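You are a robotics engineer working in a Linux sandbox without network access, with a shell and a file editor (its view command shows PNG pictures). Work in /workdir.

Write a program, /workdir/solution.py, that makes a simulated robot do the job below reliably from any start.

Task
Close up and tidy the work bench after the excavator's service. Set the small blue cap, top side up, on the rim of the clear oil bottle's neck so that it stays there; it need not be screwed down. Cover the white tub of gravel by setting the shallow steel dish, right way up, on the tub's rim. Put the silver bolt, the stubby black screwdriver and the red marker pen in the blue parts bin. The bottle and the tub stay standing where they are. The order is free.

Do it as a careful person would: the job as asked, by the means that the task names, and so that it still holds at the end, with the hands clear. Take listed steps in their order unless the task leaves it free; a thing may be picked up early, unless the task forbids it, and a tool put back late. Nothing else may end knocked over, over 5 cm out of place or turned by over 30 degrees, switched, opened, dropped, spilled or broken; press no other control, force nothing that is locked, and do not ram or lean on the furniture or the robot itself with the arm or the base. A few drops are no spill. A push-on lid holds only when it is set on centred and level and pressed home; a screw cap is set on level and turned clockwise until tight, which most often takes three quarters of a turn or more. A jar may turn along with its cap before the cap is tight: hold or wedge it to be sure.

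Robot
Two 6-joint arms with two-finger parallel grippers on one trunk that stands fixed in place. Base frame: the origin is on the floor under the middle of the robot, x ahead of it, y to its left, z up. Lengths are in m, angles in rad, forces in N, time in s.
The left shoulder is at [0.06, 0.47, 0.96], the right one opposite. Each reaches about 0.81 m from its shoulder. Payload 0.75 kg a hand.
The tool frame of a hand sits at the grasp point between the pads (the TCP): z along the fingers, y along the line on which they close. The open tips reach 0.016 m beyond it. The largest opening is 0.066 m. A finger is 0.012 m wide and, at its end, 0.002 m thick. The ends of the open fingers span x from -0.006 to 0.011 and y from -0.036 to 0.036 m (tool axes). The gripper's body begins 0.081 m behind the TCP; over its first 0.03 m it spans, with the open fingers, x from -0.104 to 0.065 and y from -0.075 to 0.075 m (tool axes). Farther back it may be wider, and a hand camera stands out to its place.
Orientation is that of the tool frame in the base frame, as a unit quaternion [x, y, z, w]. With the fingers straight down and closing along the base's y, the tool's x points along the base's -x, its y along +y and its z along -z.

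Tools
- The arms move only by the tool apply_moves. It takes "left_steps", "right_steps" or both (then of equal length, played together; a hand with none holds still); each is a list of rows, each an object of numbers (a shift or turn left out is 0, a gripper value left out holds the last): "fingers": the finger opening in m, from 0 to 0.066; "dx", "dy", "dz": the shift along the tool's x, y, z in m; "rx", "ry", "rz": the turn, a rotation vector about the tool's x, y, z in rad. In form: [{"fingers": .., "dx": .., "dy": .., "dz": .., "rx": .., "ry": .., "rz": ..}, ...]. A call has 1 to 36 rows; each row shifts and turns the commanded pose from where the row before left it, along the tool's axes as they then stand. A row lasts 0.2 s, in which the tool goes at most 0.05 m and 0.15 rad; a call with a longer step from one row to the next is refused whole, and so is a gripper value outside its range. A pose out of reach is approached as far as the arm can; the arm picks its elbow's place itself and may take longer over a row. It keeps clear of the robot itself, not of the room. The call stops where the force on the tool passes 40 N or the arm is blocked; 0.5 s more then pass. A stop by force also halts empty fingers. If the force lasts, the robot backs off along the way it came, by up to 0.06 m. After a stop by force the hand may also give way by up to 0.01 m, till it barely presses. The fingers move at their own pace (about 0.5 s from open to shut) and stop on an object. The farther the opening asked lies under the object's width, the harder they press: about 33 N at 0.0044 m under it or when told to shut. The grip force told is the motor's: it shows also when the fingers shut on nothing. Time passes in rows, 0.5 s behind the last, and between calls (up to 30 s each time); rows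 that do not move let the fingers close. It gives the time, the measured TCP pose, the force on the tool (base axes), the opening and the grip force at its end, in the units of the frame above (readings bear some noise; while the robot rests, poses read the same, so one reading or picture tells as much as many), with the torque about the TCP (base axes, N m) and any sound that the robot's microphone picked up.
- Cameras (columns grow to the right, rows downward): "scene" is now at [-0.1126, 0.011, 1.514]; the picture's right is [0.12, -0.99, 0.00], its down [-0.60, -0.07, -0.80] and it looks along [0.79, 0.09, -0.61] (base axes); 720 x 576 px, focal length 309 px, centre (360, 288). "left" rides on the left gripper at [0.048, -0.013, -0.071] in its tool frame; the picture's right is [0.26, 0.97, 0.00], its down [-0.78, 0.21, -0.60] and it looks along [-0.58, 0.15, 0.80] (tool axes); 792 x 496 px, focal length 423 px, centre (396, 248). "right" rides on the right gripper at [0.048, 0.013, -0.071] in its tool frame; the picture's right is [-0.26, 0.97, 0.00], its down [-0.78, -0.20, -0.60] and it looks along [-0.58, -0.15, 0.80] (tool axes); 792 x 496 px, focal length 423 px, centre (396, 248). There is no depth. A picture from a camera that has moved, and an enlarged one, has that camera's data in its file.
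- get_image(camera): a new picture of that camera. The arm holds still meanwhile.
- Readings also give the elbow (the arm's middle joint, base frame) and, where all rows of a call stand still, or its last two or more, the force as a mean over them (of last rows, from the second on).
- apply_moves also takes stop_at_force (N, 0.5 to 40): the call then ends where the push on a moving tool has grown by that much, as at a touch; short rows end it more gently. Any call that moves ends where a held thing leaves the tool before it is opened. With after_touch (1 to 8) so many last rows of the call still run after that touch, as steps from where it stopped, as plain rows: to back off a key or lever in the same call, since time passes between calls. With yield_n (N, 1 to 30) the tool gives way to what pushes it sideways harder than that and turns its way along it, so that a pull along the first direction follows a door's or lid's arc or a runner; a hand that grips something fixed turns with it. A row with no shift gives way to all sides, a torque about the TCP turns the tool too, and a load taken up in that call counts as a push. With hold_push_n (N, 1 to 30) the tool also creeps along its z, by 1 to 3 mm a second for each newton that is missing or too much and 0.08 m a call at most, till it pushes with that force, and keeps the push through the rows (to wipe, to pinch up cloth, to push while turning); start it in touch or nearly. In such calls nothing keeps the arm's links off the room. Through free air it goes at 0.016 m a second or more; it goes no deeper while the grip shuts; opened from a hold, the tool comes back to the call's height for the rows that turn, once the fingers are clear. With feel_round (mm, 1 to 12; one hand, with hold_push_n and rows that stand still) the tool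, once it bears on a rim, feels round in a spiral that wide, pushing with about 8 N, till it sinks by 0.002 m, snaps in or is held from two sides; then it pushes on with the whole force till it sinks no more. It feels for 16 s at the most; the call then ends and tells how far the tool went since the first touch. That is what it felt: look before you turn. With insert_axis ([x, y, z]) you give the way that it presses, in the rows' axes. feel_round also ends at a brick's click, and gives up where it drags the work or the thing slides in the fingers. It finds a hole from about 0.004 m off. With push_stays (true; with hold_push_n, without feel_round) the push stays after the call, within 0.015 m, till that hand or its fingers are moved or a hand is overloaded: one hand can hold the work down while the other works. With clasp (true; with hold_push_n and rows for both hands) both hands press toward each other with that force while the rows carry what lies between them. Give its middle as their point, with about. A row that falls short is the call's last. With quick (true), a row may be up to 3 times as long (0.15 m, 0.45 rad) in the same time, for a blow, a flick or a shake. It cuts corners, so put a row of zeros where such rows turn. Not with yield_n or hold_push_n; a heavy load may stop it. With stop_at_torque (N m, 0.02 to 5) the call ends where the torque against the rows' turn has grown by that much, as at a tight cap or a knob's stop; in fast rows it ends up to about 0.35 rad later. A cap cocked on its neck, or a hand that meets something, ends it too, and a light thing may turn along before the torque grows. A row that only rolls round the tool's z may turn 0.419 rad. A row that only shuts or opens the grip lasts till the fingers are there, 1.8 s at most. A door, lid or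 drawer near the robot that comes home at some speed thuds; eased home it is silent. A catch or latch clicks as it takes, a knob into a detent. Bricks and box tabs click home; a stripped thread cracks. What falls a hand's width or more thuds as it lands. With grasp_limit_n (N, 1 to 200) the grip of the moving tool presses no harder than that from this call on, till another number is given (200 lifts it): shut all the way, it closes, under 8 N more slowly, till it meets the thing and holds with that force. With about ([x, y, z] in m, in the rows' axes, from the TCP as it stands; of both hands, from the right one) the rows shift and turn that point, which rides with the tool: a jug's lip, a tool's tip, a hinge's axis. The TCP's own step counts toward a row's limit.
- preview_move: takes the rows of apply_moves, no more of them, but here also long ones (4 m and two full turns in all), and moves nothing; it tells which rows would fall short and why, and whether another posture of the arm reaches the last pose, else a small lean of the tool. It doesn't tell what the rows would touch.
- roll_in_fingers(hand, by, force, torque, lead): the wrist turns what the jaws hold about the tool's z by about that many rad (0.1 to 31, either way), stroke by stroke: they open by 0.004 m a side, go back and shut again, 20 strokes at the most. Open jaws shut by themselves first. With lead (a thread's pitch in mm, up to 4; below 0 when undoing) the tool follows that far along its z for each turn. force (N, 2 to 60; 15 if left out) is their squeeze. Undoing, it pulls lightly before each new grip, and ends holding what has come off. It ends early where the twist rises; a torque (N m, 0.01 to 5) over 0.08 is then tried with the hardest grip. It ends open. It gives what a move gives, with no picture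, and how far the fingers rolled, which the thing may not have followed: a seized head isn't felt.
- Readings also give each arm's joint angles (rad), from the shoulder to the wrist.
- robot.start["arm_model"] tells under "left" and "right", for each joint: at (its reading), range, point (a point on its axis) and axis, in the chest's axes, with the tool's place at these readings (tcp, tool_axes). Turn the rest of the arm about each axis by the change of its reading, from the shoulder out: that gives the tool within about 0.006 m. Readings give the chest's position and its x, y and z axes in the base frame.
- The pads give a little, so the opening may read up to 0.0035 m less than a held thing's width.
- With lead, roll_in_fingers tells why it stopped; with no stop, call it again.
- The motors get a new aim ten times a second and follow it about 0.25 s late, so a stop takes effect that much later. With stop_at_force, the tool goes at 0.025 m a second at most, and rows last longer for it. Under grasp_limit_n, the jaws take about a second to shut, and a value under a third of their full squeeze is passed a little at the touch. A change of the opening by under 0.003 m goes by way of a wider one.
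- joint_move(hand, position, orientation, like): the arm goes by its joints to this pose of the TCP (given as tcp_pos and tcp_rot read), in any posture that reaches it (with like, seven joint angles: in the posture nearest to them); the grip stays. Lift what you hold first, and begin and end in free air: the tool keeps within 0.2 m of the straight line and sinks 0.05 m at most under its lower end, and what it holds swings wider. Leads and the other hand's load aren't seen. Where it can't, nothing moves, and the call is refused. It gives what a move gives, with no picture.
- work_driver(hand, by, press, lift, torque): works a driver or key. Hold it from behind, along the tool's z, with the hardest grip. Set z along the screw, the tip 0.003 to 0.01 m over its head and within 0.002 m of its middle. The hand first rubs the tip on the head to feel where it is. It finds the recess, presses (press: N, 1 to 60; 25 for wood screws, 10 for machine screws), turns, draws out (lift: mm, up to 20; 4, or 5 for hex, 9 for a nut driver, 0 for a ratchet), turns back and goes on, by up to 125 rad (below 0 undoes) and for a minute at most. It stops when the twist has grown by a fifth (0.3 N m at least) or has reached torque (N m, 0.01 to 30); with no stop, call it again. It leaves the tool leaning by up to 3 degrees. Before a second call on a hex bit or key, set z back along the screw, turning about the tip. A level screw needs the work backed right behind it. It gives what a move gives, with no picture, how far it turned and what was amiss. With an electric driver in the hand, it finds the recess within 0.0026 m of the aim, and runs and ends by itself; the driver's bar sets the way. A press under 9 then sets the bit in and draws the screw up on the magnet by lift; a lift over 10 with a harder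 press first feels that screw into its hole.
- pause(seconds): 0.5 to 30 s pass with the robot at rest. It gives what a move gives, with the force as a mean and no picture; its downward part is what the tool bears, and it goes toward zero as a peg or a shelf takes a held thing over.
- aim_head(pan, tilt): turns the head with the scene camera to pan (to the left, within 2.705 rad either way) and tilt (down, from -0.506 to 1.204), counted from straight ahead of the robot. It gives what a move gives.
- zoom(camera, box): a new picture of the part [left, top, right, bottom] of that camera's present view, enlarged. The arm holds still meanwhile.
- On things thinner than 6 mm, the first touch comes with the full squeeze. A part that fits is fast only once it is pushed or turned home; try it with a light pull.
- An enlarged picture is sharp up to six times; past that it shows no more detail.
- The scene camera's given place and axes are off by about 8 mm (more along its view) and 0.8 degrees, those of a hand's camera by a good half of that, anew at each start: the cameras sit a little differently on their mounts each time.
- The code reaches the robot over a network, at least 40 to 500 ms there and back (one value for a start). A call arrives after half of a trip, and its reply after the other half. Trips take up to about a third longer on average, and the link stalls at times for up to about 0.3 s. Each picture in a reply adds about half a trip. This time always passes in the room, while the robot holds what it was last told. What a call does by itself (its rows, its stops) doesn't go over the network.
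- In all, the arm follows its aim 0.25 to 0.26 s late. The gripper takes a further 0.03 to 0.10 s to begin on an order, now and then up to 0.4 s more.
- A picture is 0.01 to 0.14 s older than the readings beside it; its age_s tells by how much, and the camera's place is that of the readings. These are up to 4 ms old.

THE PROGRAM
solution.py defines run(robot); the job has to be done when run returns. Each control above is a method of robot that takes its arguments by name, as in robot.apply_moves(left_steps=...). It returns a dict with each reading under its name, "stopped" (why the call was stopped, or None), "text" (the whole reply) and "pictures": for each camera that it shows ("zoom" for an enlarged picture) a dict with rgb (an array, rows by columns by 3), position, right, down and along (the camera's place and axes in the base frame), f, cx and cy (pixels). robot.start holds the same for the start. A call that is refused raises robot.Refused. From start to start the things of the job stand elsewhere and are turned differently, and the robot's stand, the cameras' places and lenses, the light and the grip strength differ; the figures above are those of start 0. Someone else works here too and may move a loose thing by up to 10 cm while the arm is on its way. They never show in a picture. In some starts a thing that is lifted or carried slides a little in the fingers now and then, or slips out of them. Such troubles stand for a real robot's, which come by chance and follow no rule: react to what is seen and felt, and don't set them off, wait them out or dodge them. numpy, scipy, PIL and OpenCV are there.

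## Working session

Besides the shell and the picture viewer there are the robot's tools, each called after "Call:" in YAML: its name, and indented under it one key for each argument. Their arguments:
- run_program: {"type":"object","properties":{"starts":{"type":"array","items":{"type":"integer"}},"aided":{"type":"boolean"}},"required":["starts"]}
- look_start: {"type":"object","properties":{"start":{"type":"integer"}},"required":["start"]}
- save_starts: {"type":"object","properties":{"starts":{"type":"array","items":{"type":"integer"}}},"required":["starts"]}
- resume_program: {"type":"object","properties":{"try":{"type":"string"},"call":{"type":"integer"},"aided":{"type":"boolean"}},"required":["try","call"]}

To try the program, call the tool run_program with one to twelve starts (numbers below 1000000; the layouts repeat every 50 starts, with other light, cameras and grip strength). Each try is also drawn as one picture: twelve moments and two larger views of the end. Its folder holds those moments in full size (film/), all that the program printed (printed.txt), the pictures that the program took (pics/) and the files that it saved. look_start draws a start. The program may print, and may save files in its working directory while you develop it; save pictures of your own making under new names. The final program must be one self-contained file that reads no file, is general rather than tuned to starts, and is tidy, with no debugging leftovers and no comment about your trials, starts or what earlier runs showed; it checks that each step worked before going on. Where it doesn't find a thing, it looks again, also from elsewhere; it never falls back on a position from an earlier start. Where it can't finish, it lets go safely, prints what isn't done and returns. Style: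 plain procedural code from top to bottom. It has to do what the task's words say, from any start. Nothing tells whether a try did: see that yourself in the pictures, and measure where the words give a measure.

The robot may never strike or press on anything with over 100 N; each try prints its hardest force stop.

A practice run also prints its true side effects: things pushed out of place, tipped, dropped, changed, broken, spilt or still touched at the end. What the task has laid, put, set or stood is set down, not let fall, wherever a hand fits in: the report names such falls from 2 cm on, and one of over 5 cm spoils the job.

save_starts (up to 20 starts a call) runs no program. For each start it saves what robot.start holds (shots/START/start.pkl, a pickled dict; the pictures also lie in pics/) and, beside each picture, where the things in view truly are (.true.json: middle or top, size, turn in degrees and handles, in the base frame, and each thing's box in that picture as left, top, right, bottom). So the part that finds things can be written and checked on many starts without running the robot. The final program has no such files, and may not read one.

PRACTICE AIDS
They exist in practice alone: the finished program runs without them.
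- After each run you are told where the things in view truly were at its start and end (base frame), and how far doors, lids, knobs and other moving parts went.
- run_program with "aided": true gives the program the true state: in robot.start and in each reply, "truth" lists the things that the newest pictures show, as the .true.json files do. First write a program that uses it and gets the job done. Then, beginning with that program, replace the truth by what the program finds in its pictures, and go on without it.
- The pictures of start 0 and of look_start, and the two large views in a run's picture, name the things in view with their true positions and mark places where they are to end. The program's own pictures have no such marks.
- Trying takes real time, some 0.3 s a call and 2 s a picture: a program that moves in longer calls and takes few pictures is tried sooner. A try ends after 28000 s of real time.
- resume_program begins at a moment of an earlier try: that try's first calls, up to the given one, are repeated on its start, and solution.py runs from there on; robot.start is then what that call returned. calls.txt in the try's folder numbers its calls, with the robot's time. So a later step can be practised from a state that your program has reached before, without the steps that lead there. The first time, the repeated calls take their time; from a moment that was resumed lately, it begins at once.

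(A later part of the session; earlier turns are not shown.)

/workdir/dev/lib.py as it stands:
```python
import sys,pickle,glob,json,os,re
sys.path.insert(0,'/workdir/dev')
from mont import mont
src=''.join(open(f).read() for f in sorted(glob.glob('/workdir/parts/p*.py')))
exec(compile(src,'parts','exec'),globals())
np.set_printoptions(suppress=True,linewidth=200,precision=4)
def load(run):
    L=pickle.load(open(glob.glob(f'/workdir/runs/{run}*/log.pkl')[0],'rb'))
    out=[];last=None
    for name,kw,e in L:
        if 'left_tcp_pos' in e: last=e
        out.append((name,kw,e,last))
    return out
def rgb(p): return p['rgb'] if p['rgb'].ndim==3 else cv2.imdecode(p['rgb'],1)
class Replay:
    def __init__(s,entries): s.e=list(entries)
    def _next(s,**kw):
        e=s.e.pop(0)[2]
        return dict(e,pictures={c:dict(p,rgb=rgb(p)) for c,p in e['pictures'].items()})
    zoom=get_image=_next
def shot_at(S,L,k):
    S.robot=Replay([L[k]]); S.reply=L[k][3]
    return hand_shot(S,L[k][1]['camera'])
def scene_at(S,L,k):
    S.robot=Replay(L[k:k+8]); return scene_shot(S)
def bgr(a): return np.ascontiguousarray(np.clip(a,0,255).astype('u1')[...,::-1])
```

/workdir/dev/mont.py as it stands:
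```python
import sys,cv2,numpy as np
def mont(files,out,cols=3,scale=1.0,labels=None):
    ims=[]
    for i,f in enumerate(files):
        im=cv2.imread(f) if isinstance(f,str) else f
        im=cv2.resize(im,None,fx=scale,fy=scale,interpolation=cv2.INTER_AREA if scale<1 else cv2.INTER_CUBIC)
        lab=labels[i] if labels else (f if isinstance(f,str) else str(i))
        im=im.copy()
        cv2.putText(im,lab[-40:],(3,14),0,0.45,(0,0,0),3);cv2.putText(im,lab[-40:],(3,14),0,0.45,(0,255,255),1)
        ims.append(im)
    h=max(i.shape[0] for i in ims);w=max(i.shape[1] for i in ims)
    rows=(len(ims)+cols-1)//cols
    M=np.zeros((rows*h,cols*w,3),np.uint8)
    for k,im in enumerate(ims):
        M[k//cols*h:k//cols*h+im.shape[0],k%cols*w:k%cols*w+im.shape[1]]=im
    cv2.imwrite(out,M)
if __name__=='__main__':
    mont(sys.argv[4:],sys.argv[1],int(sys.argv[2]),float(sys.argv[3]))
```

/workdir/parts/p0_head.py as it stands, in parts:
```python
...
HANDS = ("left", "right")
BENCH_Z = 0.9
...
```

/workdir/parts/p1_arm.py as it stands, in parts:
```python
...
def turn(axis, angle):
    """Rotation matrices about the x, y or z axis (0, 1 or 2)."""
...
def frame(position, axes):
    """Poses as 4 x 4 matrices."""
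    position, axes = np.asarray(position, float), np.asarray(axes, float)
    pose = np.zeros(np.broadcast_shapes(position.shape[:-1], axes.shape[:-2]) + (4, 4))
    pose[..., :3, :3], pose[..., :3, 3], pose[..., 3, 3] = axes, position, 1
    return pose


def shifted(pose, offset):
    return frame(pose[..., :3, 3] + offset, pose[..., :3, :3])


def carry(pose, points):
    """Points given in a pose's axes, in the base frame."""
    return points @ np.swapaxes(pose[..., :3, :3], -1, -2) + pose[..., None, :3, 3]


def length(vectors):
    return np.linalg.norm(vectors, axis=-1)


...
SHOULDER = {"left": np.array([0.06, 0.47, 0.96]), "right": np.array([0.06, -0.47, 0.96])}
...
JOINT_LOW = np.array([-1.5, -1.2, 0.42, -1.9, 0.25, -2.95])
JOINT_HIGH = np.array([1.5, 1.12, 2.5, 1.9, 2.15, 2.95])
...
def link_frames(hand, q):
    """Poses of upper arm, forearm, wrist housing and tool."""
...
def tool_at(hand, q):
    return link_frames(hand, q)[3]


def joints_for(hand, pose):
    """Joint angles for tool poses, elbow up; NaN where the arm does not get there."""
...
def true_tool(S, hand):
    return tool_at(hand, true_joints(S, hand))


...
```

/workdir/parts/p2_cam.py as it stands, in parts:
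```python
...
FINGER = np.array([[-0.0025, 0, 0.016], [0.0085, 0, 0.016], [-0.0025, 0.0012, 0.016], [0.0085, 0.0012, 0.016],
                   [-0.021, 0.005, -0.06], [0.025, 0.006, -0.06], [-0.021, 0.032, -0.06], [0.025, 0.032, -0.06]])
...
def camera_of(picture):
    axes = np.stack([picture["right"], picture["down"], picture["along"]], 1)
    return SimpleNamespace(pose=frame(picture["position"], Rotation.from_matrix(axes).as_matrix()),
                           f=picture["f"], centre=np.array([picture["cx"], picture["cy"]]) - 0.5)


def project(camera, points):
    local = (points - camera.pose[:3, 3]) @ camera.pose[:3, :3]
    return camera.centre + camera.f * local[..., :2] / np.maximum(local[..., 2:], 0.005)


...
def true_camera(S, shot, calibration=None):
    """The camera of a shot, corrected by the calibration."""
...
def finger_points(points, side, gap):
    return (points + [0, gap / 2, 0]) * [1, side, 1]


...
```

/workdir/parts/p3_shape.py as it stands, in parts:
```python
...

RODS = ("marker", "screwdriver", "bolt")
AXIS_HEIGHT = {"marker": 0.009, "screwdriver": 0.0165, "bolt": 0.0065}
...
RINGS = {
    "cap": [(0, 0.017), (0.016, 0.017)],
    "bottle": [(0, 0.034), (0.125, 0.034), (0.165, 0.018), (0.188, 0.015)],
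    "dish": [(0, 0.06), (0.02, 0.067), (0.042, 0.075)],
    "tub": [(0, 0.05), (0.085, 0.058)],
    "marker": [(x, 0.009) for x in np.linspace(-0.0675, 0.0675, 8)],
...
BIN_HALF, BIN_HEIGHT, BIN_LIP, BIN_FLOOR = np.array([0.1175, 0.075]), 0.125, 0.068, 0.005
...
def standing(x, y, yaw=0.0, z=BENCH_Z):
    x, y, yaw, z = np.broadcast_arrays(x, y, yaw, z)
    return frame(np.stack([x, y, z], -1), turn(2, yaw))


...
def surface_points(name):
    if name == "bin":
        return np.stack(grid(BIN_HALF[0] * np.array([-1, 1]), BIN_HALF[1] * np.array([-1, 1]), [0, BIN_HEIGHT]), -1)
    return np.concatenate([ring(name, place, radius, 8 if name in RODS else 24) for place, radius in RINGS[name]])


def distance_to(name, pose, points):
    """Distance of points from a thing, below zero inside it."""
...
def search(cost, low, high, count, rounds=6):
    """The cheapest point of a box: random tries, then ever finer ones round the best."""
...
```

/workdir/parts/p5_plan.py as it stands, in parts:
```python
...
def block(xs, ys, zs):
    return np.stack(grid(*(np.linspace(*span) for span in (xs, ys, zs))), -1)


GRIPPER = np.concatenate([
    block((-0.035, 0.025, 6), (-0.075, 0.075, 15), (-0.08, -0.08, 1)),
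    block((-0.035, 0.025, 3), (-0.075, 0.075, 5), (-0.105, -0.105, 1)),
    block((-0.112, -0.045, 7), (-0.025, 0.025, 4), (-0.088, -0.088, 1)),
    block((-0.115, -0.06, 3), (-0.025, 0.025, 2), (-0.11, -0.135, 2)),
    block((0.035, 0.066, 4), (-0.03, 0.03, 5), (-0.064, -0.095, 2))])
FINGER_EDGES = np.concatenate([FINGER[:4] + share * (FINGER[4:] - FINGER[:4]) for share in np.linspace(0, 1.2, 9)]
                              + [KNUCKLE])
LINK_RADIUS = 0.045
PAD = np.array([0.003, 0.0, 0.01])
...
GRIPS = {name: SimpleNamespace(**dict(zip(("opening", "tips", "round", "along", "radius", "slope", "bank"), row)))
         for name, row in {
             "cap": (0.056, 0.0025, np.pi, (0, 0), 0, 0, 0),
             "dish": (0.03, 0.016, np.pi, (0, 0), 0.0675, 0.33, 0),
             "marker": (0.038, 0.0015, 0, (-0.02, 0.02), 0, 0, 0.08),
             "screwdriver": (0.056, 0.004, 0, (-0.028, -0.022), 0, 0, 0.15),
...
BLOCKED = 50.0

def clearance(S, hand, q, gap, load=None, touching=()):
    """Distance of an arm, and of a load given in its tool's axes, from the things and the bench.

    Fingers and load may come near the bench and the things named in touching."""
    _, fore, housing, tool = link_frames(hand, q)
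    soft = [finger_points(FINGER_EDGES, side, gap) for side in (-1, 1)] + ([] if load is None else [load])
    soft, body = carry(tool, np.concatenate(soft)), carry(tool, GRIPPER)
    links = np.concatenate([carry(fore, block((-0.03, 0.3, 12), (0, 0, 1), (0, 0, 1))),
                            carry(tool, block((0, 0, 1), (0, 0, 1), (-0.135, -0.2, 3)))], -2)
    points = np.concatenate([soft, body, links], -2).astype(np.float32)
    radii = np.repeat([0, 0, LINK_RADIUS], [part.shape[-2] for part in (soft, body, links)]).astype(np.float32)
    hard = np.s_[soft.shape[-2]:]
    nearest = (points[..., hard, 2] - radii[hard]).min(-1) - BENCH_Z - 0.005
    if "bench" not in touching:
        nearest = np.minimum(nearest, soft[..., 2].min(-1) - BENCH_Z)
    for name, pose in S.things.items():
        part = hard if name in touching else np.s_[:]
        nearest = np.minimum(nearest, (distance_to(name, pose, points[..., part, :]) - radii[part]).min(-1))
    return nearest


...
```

```bash
cd /workdir; python3 - <<'E'
s=open('parts/p5_plan.py').read()
s=s[:s.index('def clearance')]+'''def clearance(S, hand, q, gap, load=NO_LOAD, touching=()):
    """Distance of an arm, and of a load's points in its tool's axes, from the things and the bench.

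    Fingers and load may come near whatever is named in touching."""
    _, fore, _, tool = link_frames(hand, q)
    fingers = np.concatenate([finger_points(FINGER_EDGES, side, gap) for side in (-1, 1)])
    parts = [carry(tool, fingers), carry(tool, load), carry(tool, GRIPPER), carry(tool, WRIST_LINE), carry(fore, FOREARM_LINE)]
    points = np.concatenate(parts, -2).astype(np.float32)
    radii = np.repeat([0, 0, 0, LINK_RADIUS, LINK_RADIUS], [part.shape[-2] for part in parts]).astype(np.float32)
    hard = np.s_[len(fingers) + load.shape[-2]:]
    part = hard if "bench" in touching else np.s_[:]
    nearest = (points[..., part, 2] - radii[part]).min(-1) - BENCH_Z
    for name, pose in S.things.items():
        part = hard if name in touching else np.s_[:]
        nearest = np.minimum(nearest, (distance_to(name, pose, points[..., part, :]) - radii[part]).min(-1))
    return nearest


def crowding(distance, wanted=0.025):
    return 4 * np.maximum(1 - distance / wanted, 0) ** 2 + np.where(distance < 0.004, BLOCKED, 0)


def awkwardness(hand, q):
    """Cost of a posture: near a joint's limit, with the wrist far rolled or the hand far tilted."""
    room = np.minimum(q - JOINT_LOW, JOINT_HIGH - q)
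    tilt = np.arccos(np.clip(-tool_at(hand, q)[..., 2, 2], -1, 1))
    return (2 * (np.maximum(1 - room / 0.3, 0) ** 2).sum(-1) + 0.3 * q[..., 3] ** 2 + 0.03 * q[..., 5] ** 2
            + 1.2 * tilt ** 2)


def raised(q, angles):
    """The arm swung up about its shoulder."""
    return np.maximum(q[..., None, :] - np.asarray(angles)[:, None] * np.eye(6)[1], JOINT_LOW)


def way_cost(S, hand, ways, gap, load, touching, extra=0.0):
    """Cost of ways, each a row of postures from its inner end outward. Only the best are checked."""
    cost = awkwardness(hand, ways[:, 0]) + extra + 0 * ways.sum((1, 2))
    tried = np.flatnonzero(np.isfinite(cost))[:700]
    load = np.broadcast_to(load, (len(ways),) + load.shape[-2:])[tried, None]
    result = np.full(len(ways), np.inf)
    if len(tried):
        result[tried] = cost[tried] + crowding(clearance(S, hand, ways[tried], gap, load, touching).min(1))
    return result


def grip_box(name):
    grip = GRIPS[name]
    return [-grip.round, -1, -0.85, -grip.bank, grip.along[0]], [grip.round, 1, 0.85, grip.bank, grip.along[1]]


def grip_poses(name, numbers):
    """Tool poses in a thing's axes, from turn round it, side, pitch, bank and place along it."""
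    grip, (angle, side, pitch, bank, along) = GRIPS[name], numbers.T
    axes = turn(0, bank - grip.slope) @ turn(2, np.where(side > 0, np.pi, 0)) @ turn(1, np.pi + pitch)
    tips = np.concatenate([finger_points(FINGER[:2], s, 0 if grip.slope else grip.opening) for s in (-1, 1)])
    pad_height = grip.tips - ((tips - PAD) @ axes[:, 2].T).min(0)
    pad = np.stack([along, np.full(len(along), grip.radius), pad_height], -1)
    return frame([0, 0, 0], turn(2, angle)) @ frame(pad - axes @ PAD, axes)


def grip_way(hand, tool):
    """Postures at the grip, just before it and where the hand's camera has a wide view of it."""
    offsets = np.array([[0, 0, 0], [0.008, 0, -0.04], [0.03, 0, -0.11]]) @ np.swapaxes(tool[..., :3, :3], -1, -2)
    offsets[..., 2] = np.maximum(offsets[..., 2], [0, 0.03, 0.08])
    return joints_for(hand, shifted(tool[..., None, :, :], offsets))


def goal_box(goal):
    """Range of x, y, turn, roll and height over the seat, where a thing is set down."""
    if goal == "bin":
        return [-0.1, -0.06, -np.pi, -0.6, 0.002], [0.1, 0.06, np.pi, 0.6, 0.035]
    if goal == "bench":
        return [0.43, -0.3, -np.pi, 0, 0], [0.6, 0.4, np.pi, 0, 0]
    return [0, 0, -np.pi, 0, 0], [0, 0, np.pi, 0, 0]


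def goal_poses(S, name, goal, numbers):
    x, y, yaw, roll, height = numbers.T
    if goal == "bench":
        return standing(x, y, yaw)
    seat = BIN_FLOOR if goal == "bin" else RINGS[goal][-1][0]
    axis = np.array([0, 0, AXIS_HEIGHT.get(name, 0)])
    return S.things[goal] @ standing(x, y, yaw, seat + height) @ frame(axis - turn(0, roll) @ axis, turn(0, roll))


def goal_way(hand, tool):
    """Postures at a goal, on the way down to it (three) and on the way out from it (two)."""
    q, back = joints_for(hand, tool), joints_for(hand, shifted(tool, -0.022 * tool[..., :3, 2]))
    return np.concatenate([raised(q, [0, 0.05, 0.13, 0.25]), raised(back, [0, 0.1])], -2)


def goal_cost(S, hand, name, goal, grips, numbers):
    poses, height = goal_poses(S, name, goal, numbers), numbers[:, 4]
    tool = poses @ grips
    extra = (height / 0.012) ** 2 + 0.5 * numbers[:, 3] ** 2 + np.where(height > 0.016, 5, 0)
    if goal == "bin":
        tips = carry(tool, np.concatenate([finger_points(FINGER[:2], side, GRIPS[name].opening) for side in (-1, 1)]))
        extra += 3000 * np.maximum(BENCH_Z + BIN_FLOOR + 0.002 - tips[..., 2].min(-1), 0)
    if goal == "bench":
        extra += 40 * np.abs(length(poses[:, :2, 3] - SHOULDER[serving_hand(S, name)][:2]) - 0.45)
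    load = carry(np.linalg.inv(grips), surface_points(name))
    touching = ("bench",) if goal == "bin" else ("bench", goal)
    return way_cost(without(S, name), hand, goal_way(hand, tool), GRIPS[name].opening, load, touching, extra)


def without(S, name):
    return SimpleNamespace(things={other: pose for other, pose in S.things.items() if other != name})


def serving_hand(S, name):
    """The hand that is nearer to a thing's goal."""
    return min(HANDS, key=lambda hand: length(S.things[GOALS[name]][:2, 3] - SHOULDER[hand][:2]))


def plan_transfer(S, hand, name, goal):
    """The best grip for taking a thing to a goal, with its cost."""
    def cost(numbers):
        grips = grip_poses(name, numbers[:, :5])
        ways = grip_way(hand, S.things[name] @ grips)
        placed = joints_for(hand, goal_poses(S, name, goal, numbers[:, 5:]) @ grips)
        total = way_cost(S, hand, ways, GRIPS[name].opening, NO_LOAD, ("bench", name), 0 * placed[:, 0])
        fit = np.isfinite(total)
        total[fit] += goal_cost(S, hand, name, goal, grips[fit], numbers[fit, 5:])
        return total

    numbers, total = search(cost, *(a + b for a, b in zip(grip_box(name), goal_box(goal))), 12000)
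    return SimpleNamespace(hand=hand, goal=goal, grip=grip_poses(name, numbers[None, :5])[0], cost=total, numbers=numbers)
'''
s=s.replace('LINK_RADIUS = 0.045','''WRIST_LINE, FOREARM_LINE = block((0, 0, 1), (0, 0, 1), (-0.135, -0.2, 3)), block((-0.03, 0.3, 12), (0, 0, 1), (0, 0, 1))
LINK_RADIUS, NO_LOAD = 0.045, np.zeros((0, 3))''').replace('"dish": (0.03,','"dish": (0.04,')
open('parts/p5_plan.py','w').write(s)
s=open('parts/p3_shape.py').read()
s=s.replace('RODS = (','GOALS = {"marker": "bin", "screwdriver": "bin", "bolt": "bin", "dish": "tub", "cap": "bottle"}\nRODS = (')
open('parts/p3_shape.py','w').write(s)
E
cat >> dev/lib.py <<'E'
TN={'lid':'cap','bottle of hydraulic oil':'bottle','steel parts dish':'dish','tub of model gravel':'tub','marker pen':'marker','parts bin':'bin','stubby screwdriver':'screwdriver','bolt':'bolt'}
def truth_things(ts):
    return {TN[t['name']]:standing(*t['centre'][:2],np.radians(t['yaw']-(90 if t['name']=='parts bin' else 0)),t['foot_top_z'][0]) for t in ts if t['name'] in TN}
def layout(n):
    ts=[]
    for f in glob.glob(f'/workdir/shots/{n}/pics/*.true.json'): ts+=json.load(open(f))['things']
    return truth_things(ts)
E
cat > dev/plan_all.py <<'E'
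exec(open('/workdir/dev/lib.py').read())
import time
for n in range(int(sys.argv[1]),int(sys.argv[2])):
    S=SimpleNamespace(things=layout(n))
    if len(S.things)<8: print(n,'missing',set(TN.values())-set(S.things))
    for name,goal in GOALS.items():
        if name not in S.things: continue
        t0=time.time()
        ps=[plan_transfer(S,h,name,goal) for h in HANDS]; p=min(ps,key=lambda p:p.cost)
        out=f'{n:2d} {name:12s} {ps[0].cost:6.1f} {ps[1].cost:6.1f} t={time.time()-t0:.1f}'
        if np.isfinite(p.cost):
            P=goal_poses(S,name,goal,p.numbers[None,5:])[0]
            c1=clearance(S,p.hand,grip_way(p.hand,S.things[name]@p.grip),GRIPS[name].opening,NO_LOAD,('bench',name)).min()
            c2=clearance(without(S,name),p.hand,goal_way(p.hand,P@p.grip),GRIPS[name].opening,carry(np.linalg.inv(p.grip),surface_points(name)),('bench',) if goal=='bin' else ('bench',goal)).min()
            out+=f' clear {c1*1000:.0f} {c2*1000:.0f} pitch {p.numbers[2]:.2f} roll {p.numbers[8]:.2f} drop {p.numbers[9]*1000:.0f}'
        else: P=None
        print(out,flush=True)
        if p.cost<BLOCKED: S.things[name]=P
        else: del S.things[name]
E
(OMP_NUM_THREADS=1 python3 dev/plan_all.py 0 4 > /tmp/a.txt 2>&1 &  OMP_NUM_THREADS=1 python3 dev/plan_all.py 4 8 > /tmp/b.txt 2>&1; wait); cat /tmp/a.txt /tmp/b.txt
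```

```text
 0 marker         56.6    inf t=3.3 clear 7 0 pitch -0.41 roll -0.07 drop 3
 0 screwdriver    66.9    inf t=2.2 clear 0 7 pitch -0.03 roll -0.07 drop 28
 0 bolt           55.4   58.9 t=1.9 clear 10 0 pitch -0.04 roll -0.01 drop 2
 0 dish            1.6    inf t=0.8 clear 20 70 pitch -0.64 roll 0.00 drop 0
 0 cap             inf    0.0 t=1.5 clear 25 81 pitch 0.00 roll 0.00 drop 0
 1 marker         54.0    inf t=2.1 clear 26 0 pitch -0.00 roll 0.08 drop 2
 1 screwdriver    14.0   58.0 t=2.4 clear 18 6 pitch 0.04 roll -0.07 drop 29
 1 bolt            inf  127.0 t=0.7 clear -32 0 pitch -0.47 roll -0.60 drop 11
 1 dish            1.6    0.5 t=2.4 clear 26 93 pitch -0.22 roll 0.00 drop 0
 1 cap             inf    0.3 t=1.3 clear 27 72 pitch -0.36 roll 0.00 drop 0
 2 marker         54.2    inf t=2.3 clear 57 0 pitch -0.18 roll -0.03 drop 2
 2 screwdriver    54.5    inf t=1.3 clear 50 0 pitch -0.21 roll -0.26 drop 5
 2 bolt           55.3    inf t=1.1 clear 27 0 pitch -0.68 roll 0.03 drop 2
 2 dish            inf    0.6 t=1.5 clear 24 54 pitch -0.33 roll 0.00 drop 0
 2 cap             inf    0.0 t=1.3 clear 68 81 pitch -0.00 roll 0.00 drop 0
 3 marker         54.1    inf t=2.3 clear 28 0 pitch 0.02 roll -0.02 drop 2
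 3 screwdriver     1.8   55.1 t=2.6 clear 37 11 pitch -0.23 roll 0.04 drop 8
 3 bolt            4.3   55.7 t=2.8 clear 56 7 pitch -0.30 roll -0.26 drop 15
 3 dish            1.3    0.6 t=2.6 clear 24 80 pitch -0.34 roll 0.00 drop 0
 3 cap             inf    0.1 t=1.3 clear 26 77 pitch -0.15 roll 0.00 drop 0
 4 marker         54.0    inf t=3.3 clear 37 0 pitch -0.01 roll -0.05 drop 2
 4 screwdriver    54.1    inf t=2.5 clear 25 0 pitch 0.11 roll -0.01 drop 2
 4 bolt            2.5    inf t=1.5 clear 55 12 pitch -0.22 roll -0.00 drop 13
 4 dish            0.9   71.4 t=1.4 clear 25 66 pitch -0.49 roll 0.00 drop 0
 4 cap             inf    0.0 t=1.6 clear 68 81 pitch 0.00 roll 0.00 drop 0
 5 marker         53.9    inf t=2.0 clear 23 1 pitch -0.10 roll -0.11 drop 4
 5 screwdriver    56.8    inf t=1.9 clear 11 0 pitch -0.72 roll 0.06 drop 2
 5 bolt           55.9    inf t=1.4 clear 14 2 pitch -0.42 roll 0.09 drop 4
 5 dish            inf    1.2 t=0.9 clear 24 72 pitch -0.60 roll 0.00 drop 0
 5 cap             inf    0.0 t=1.2 clear 25 81 pitch -0.00 roll 0.00 drop 0
 6 marker         54.3    inf t=1.9 clear 29 0 pitch 0.06 roll 0.07 drop 2
 6 screwdriver     1.9    inf t=1.6 clear 32 10 pitch -0.26 roll -0.00 drop 6
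 6 bolt           53.1    inf t=1.9 clear 67 3 pitch 0.05 roll 0.03 drop 2
 6 dish            1.1    1.9 t=2.0 clear 33 30 pitch -0.57 roll 0.00 drop 0
 6 cap             inf    0.0 t=1.5 clear 56 80 pitch -0.01 roll 0.00 drop 0
 7 marker         54.0    inf t=2.3 clear 63 0 pitch 0.00 roll -0.04 drop 2
 7 screwdriver     2.3   56.6 t=2.4 clear 20 9 pitch -0.29 roll -0.13 drop 5
 7 bolt          128.9    inf t=0.8 clear -34 0 pitch 0.83 roll 0.04 drop 8
 7 dish            1.0    0.6 t=2.4 clear 24 35 pitch -0.37 roll 0.00 drop 0
 7 cap             inf    0.0 t=1.7 clear 68 81 pitch -0.00 roll 0.00 drop 0
```

```bash
cd /workdir; cat > /tmp/f6.py <<'E'
exec(open('dev/lib.py').read())
L=load('006')
S=SimpleNamespace(calibration=pickle.load(open('runs/006_start2/cal2.pkl','rb')),fingertips=[],ties=[])
ks=[k for k,e in enumerate(L) if e[0]=='zoom'][9:]
ims=[]
for k in ks[0:18:2]:
    p=L[k][2]['pictures']['zoom']; S.reply=L[k][3]
    s=SimpleNamespace(hand=None,given=camera_of(p)); cam=true_camera(S,s)
    im=bgr(255*(rgb(p)/255.)**0.55); T=true_tool(S,'left')
    for u in project(cam,carry(T,GRIPPER)): cv2.circle(im,tuple(int(a) for a in u),1,(0,255,0),-1)
    ims.append(im)
mont(ims,'view/m.png',3,0.85)
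E
python3 /tmp/f6.py
```

```text
(no output)
```

View /workdir/view/m.png

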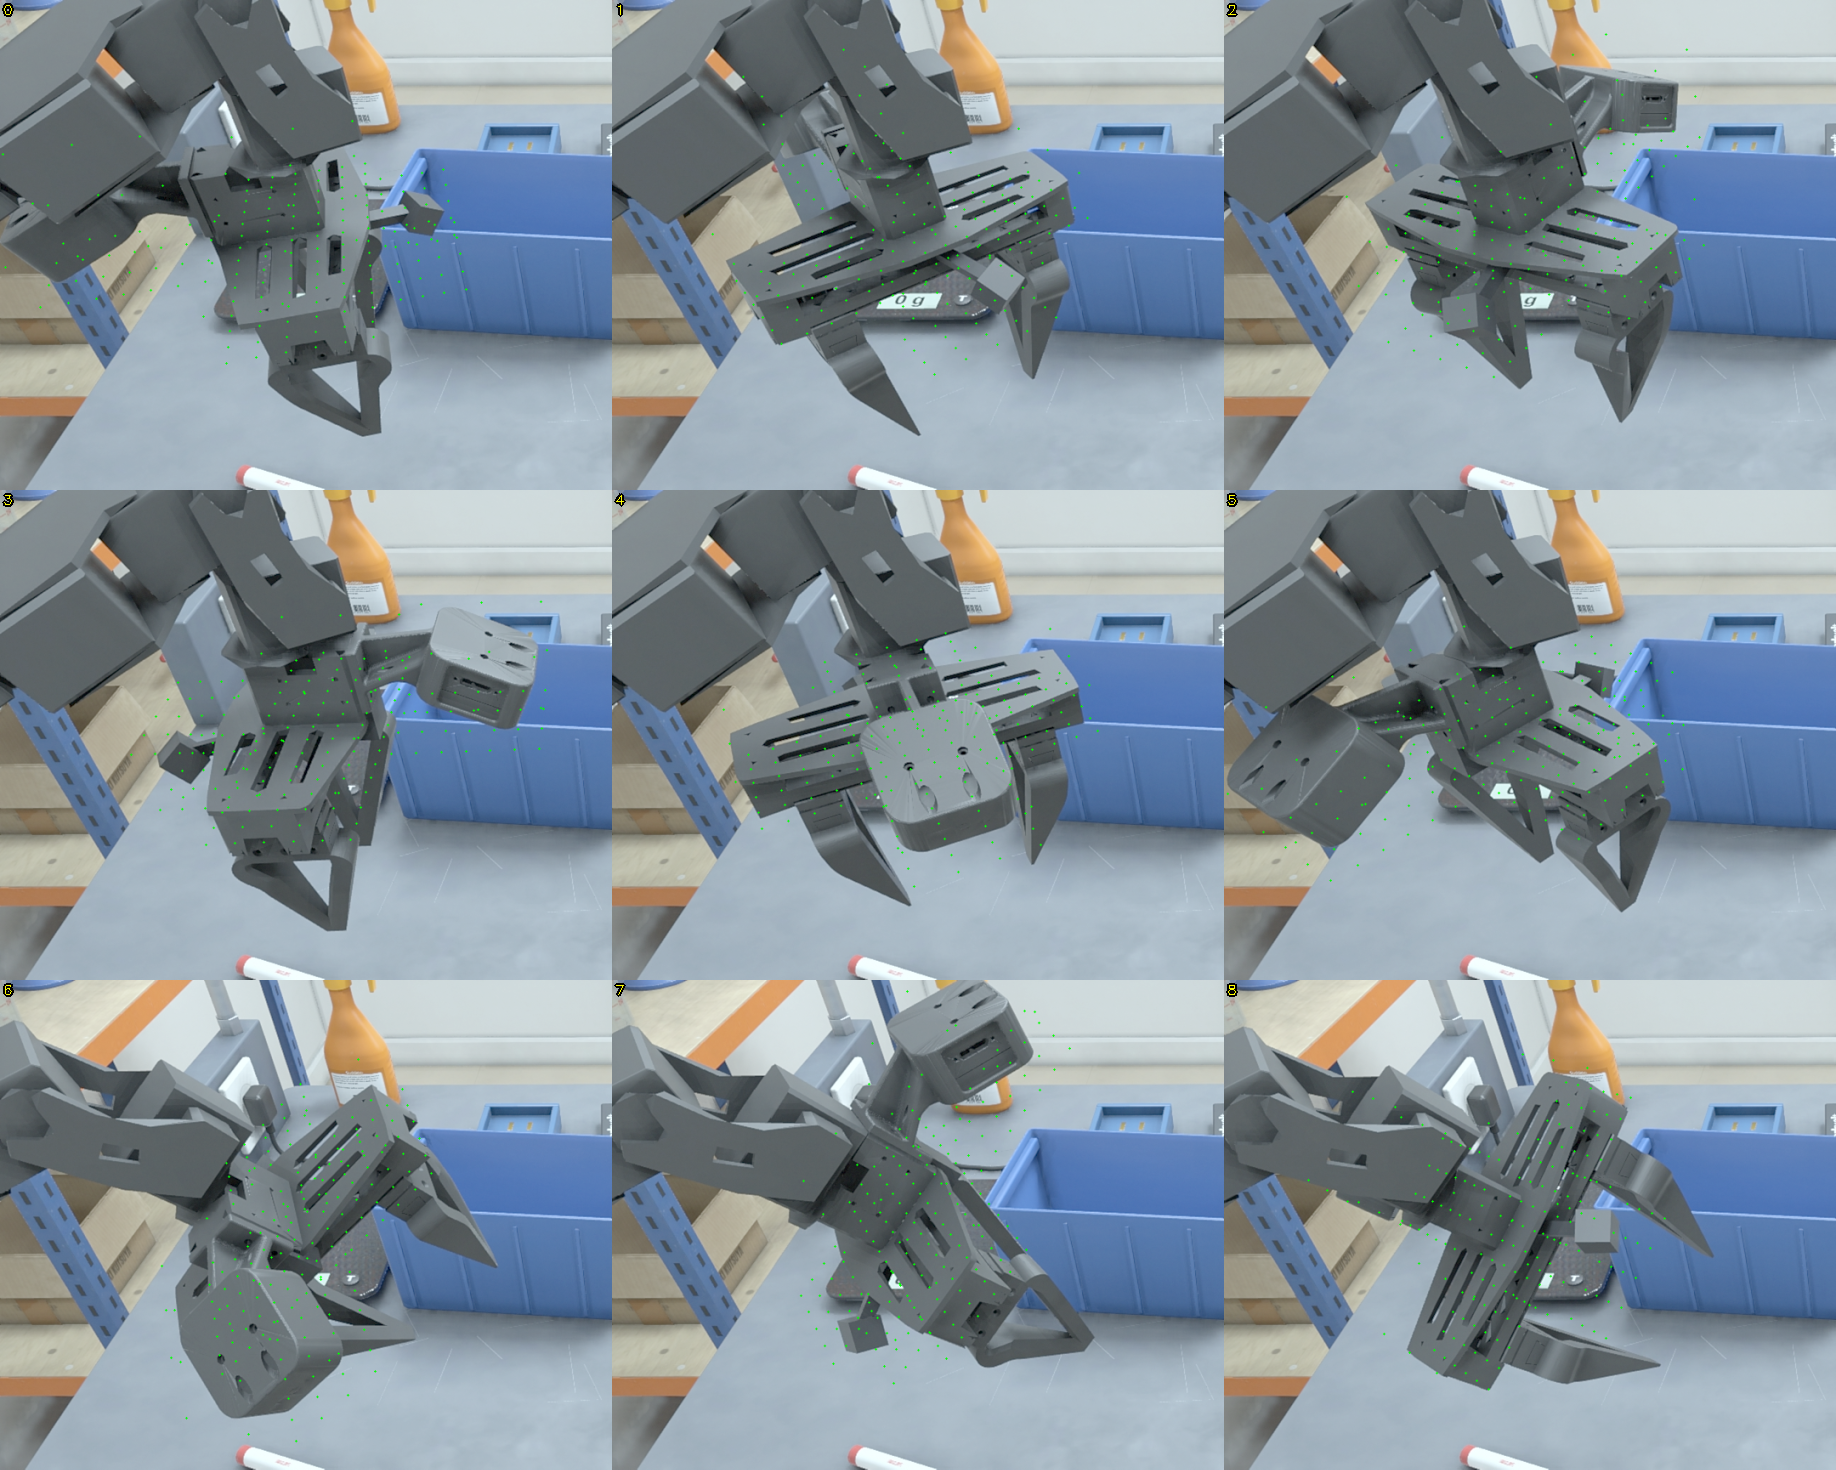

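```bash
cd /workdir; cat > /tmp/f7.py <<'E'
exec(open('dev/lib.py').read())
L=load('006')
S=SimpleNamespace(calibration=pickle.load(open('runs/006_start2/cal2.pkl','rb')),fingertips=[],ties=[])
ks=[k for k,e in enumerate(L) if e[0]=='zoom'][9:]
ims=[]
for k in [ks[i] for i in (2,6,12,16)]:
    p=L[k][2]['pictures']['zoom']; S.reply=L[k][3]
    s=SimpleNamespace(hand=None,given=camera_of(p)); cam=true_camera(S,s)
    im=bgr(255*(rgb(p)/255.)**0.5); T=true_tool(S,'left'); sc=1.6
    im=cv2.resize(im,None,fx=sc,fy=sc,interpolation=cv2.INTER_CUBIC)
    def line(P,c): cv2.polylines(im,[np.int32(((project(cam,carry(T,np.array(P)))+.5)*sc-.5)*16)],False,c,1,cv2.LINE_AA,4)
    for sd in (-1,1):
        line(finger_points(FINGER[:2],sd,0.066),(0,0,255))
        line([[x,sd*0.075,z] for x,z in ((-0.018,-0.095),(-0.018,-0.07),(0.018,-0.07),(0.018,-0.095),(-0.018,-0.095))],(0,255,0))
        line([[x,sd*0.075,-0.081] for x in (-0.018,0.018)],(0,255,255))
        line([[x,sd*0.024,z] for x,z in ((-0.061,-0.114),(-0.104,-0.094),(-0.115,-0.118),(-0.072,-0.138),(-0.061,-0.114))],(255,255,0))
    ims.append(im[100:900,100:1000])
mont(ims,'view/m.png',2,1)
E
python3 /tmp/f7.py
```

```text
(no output)
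```

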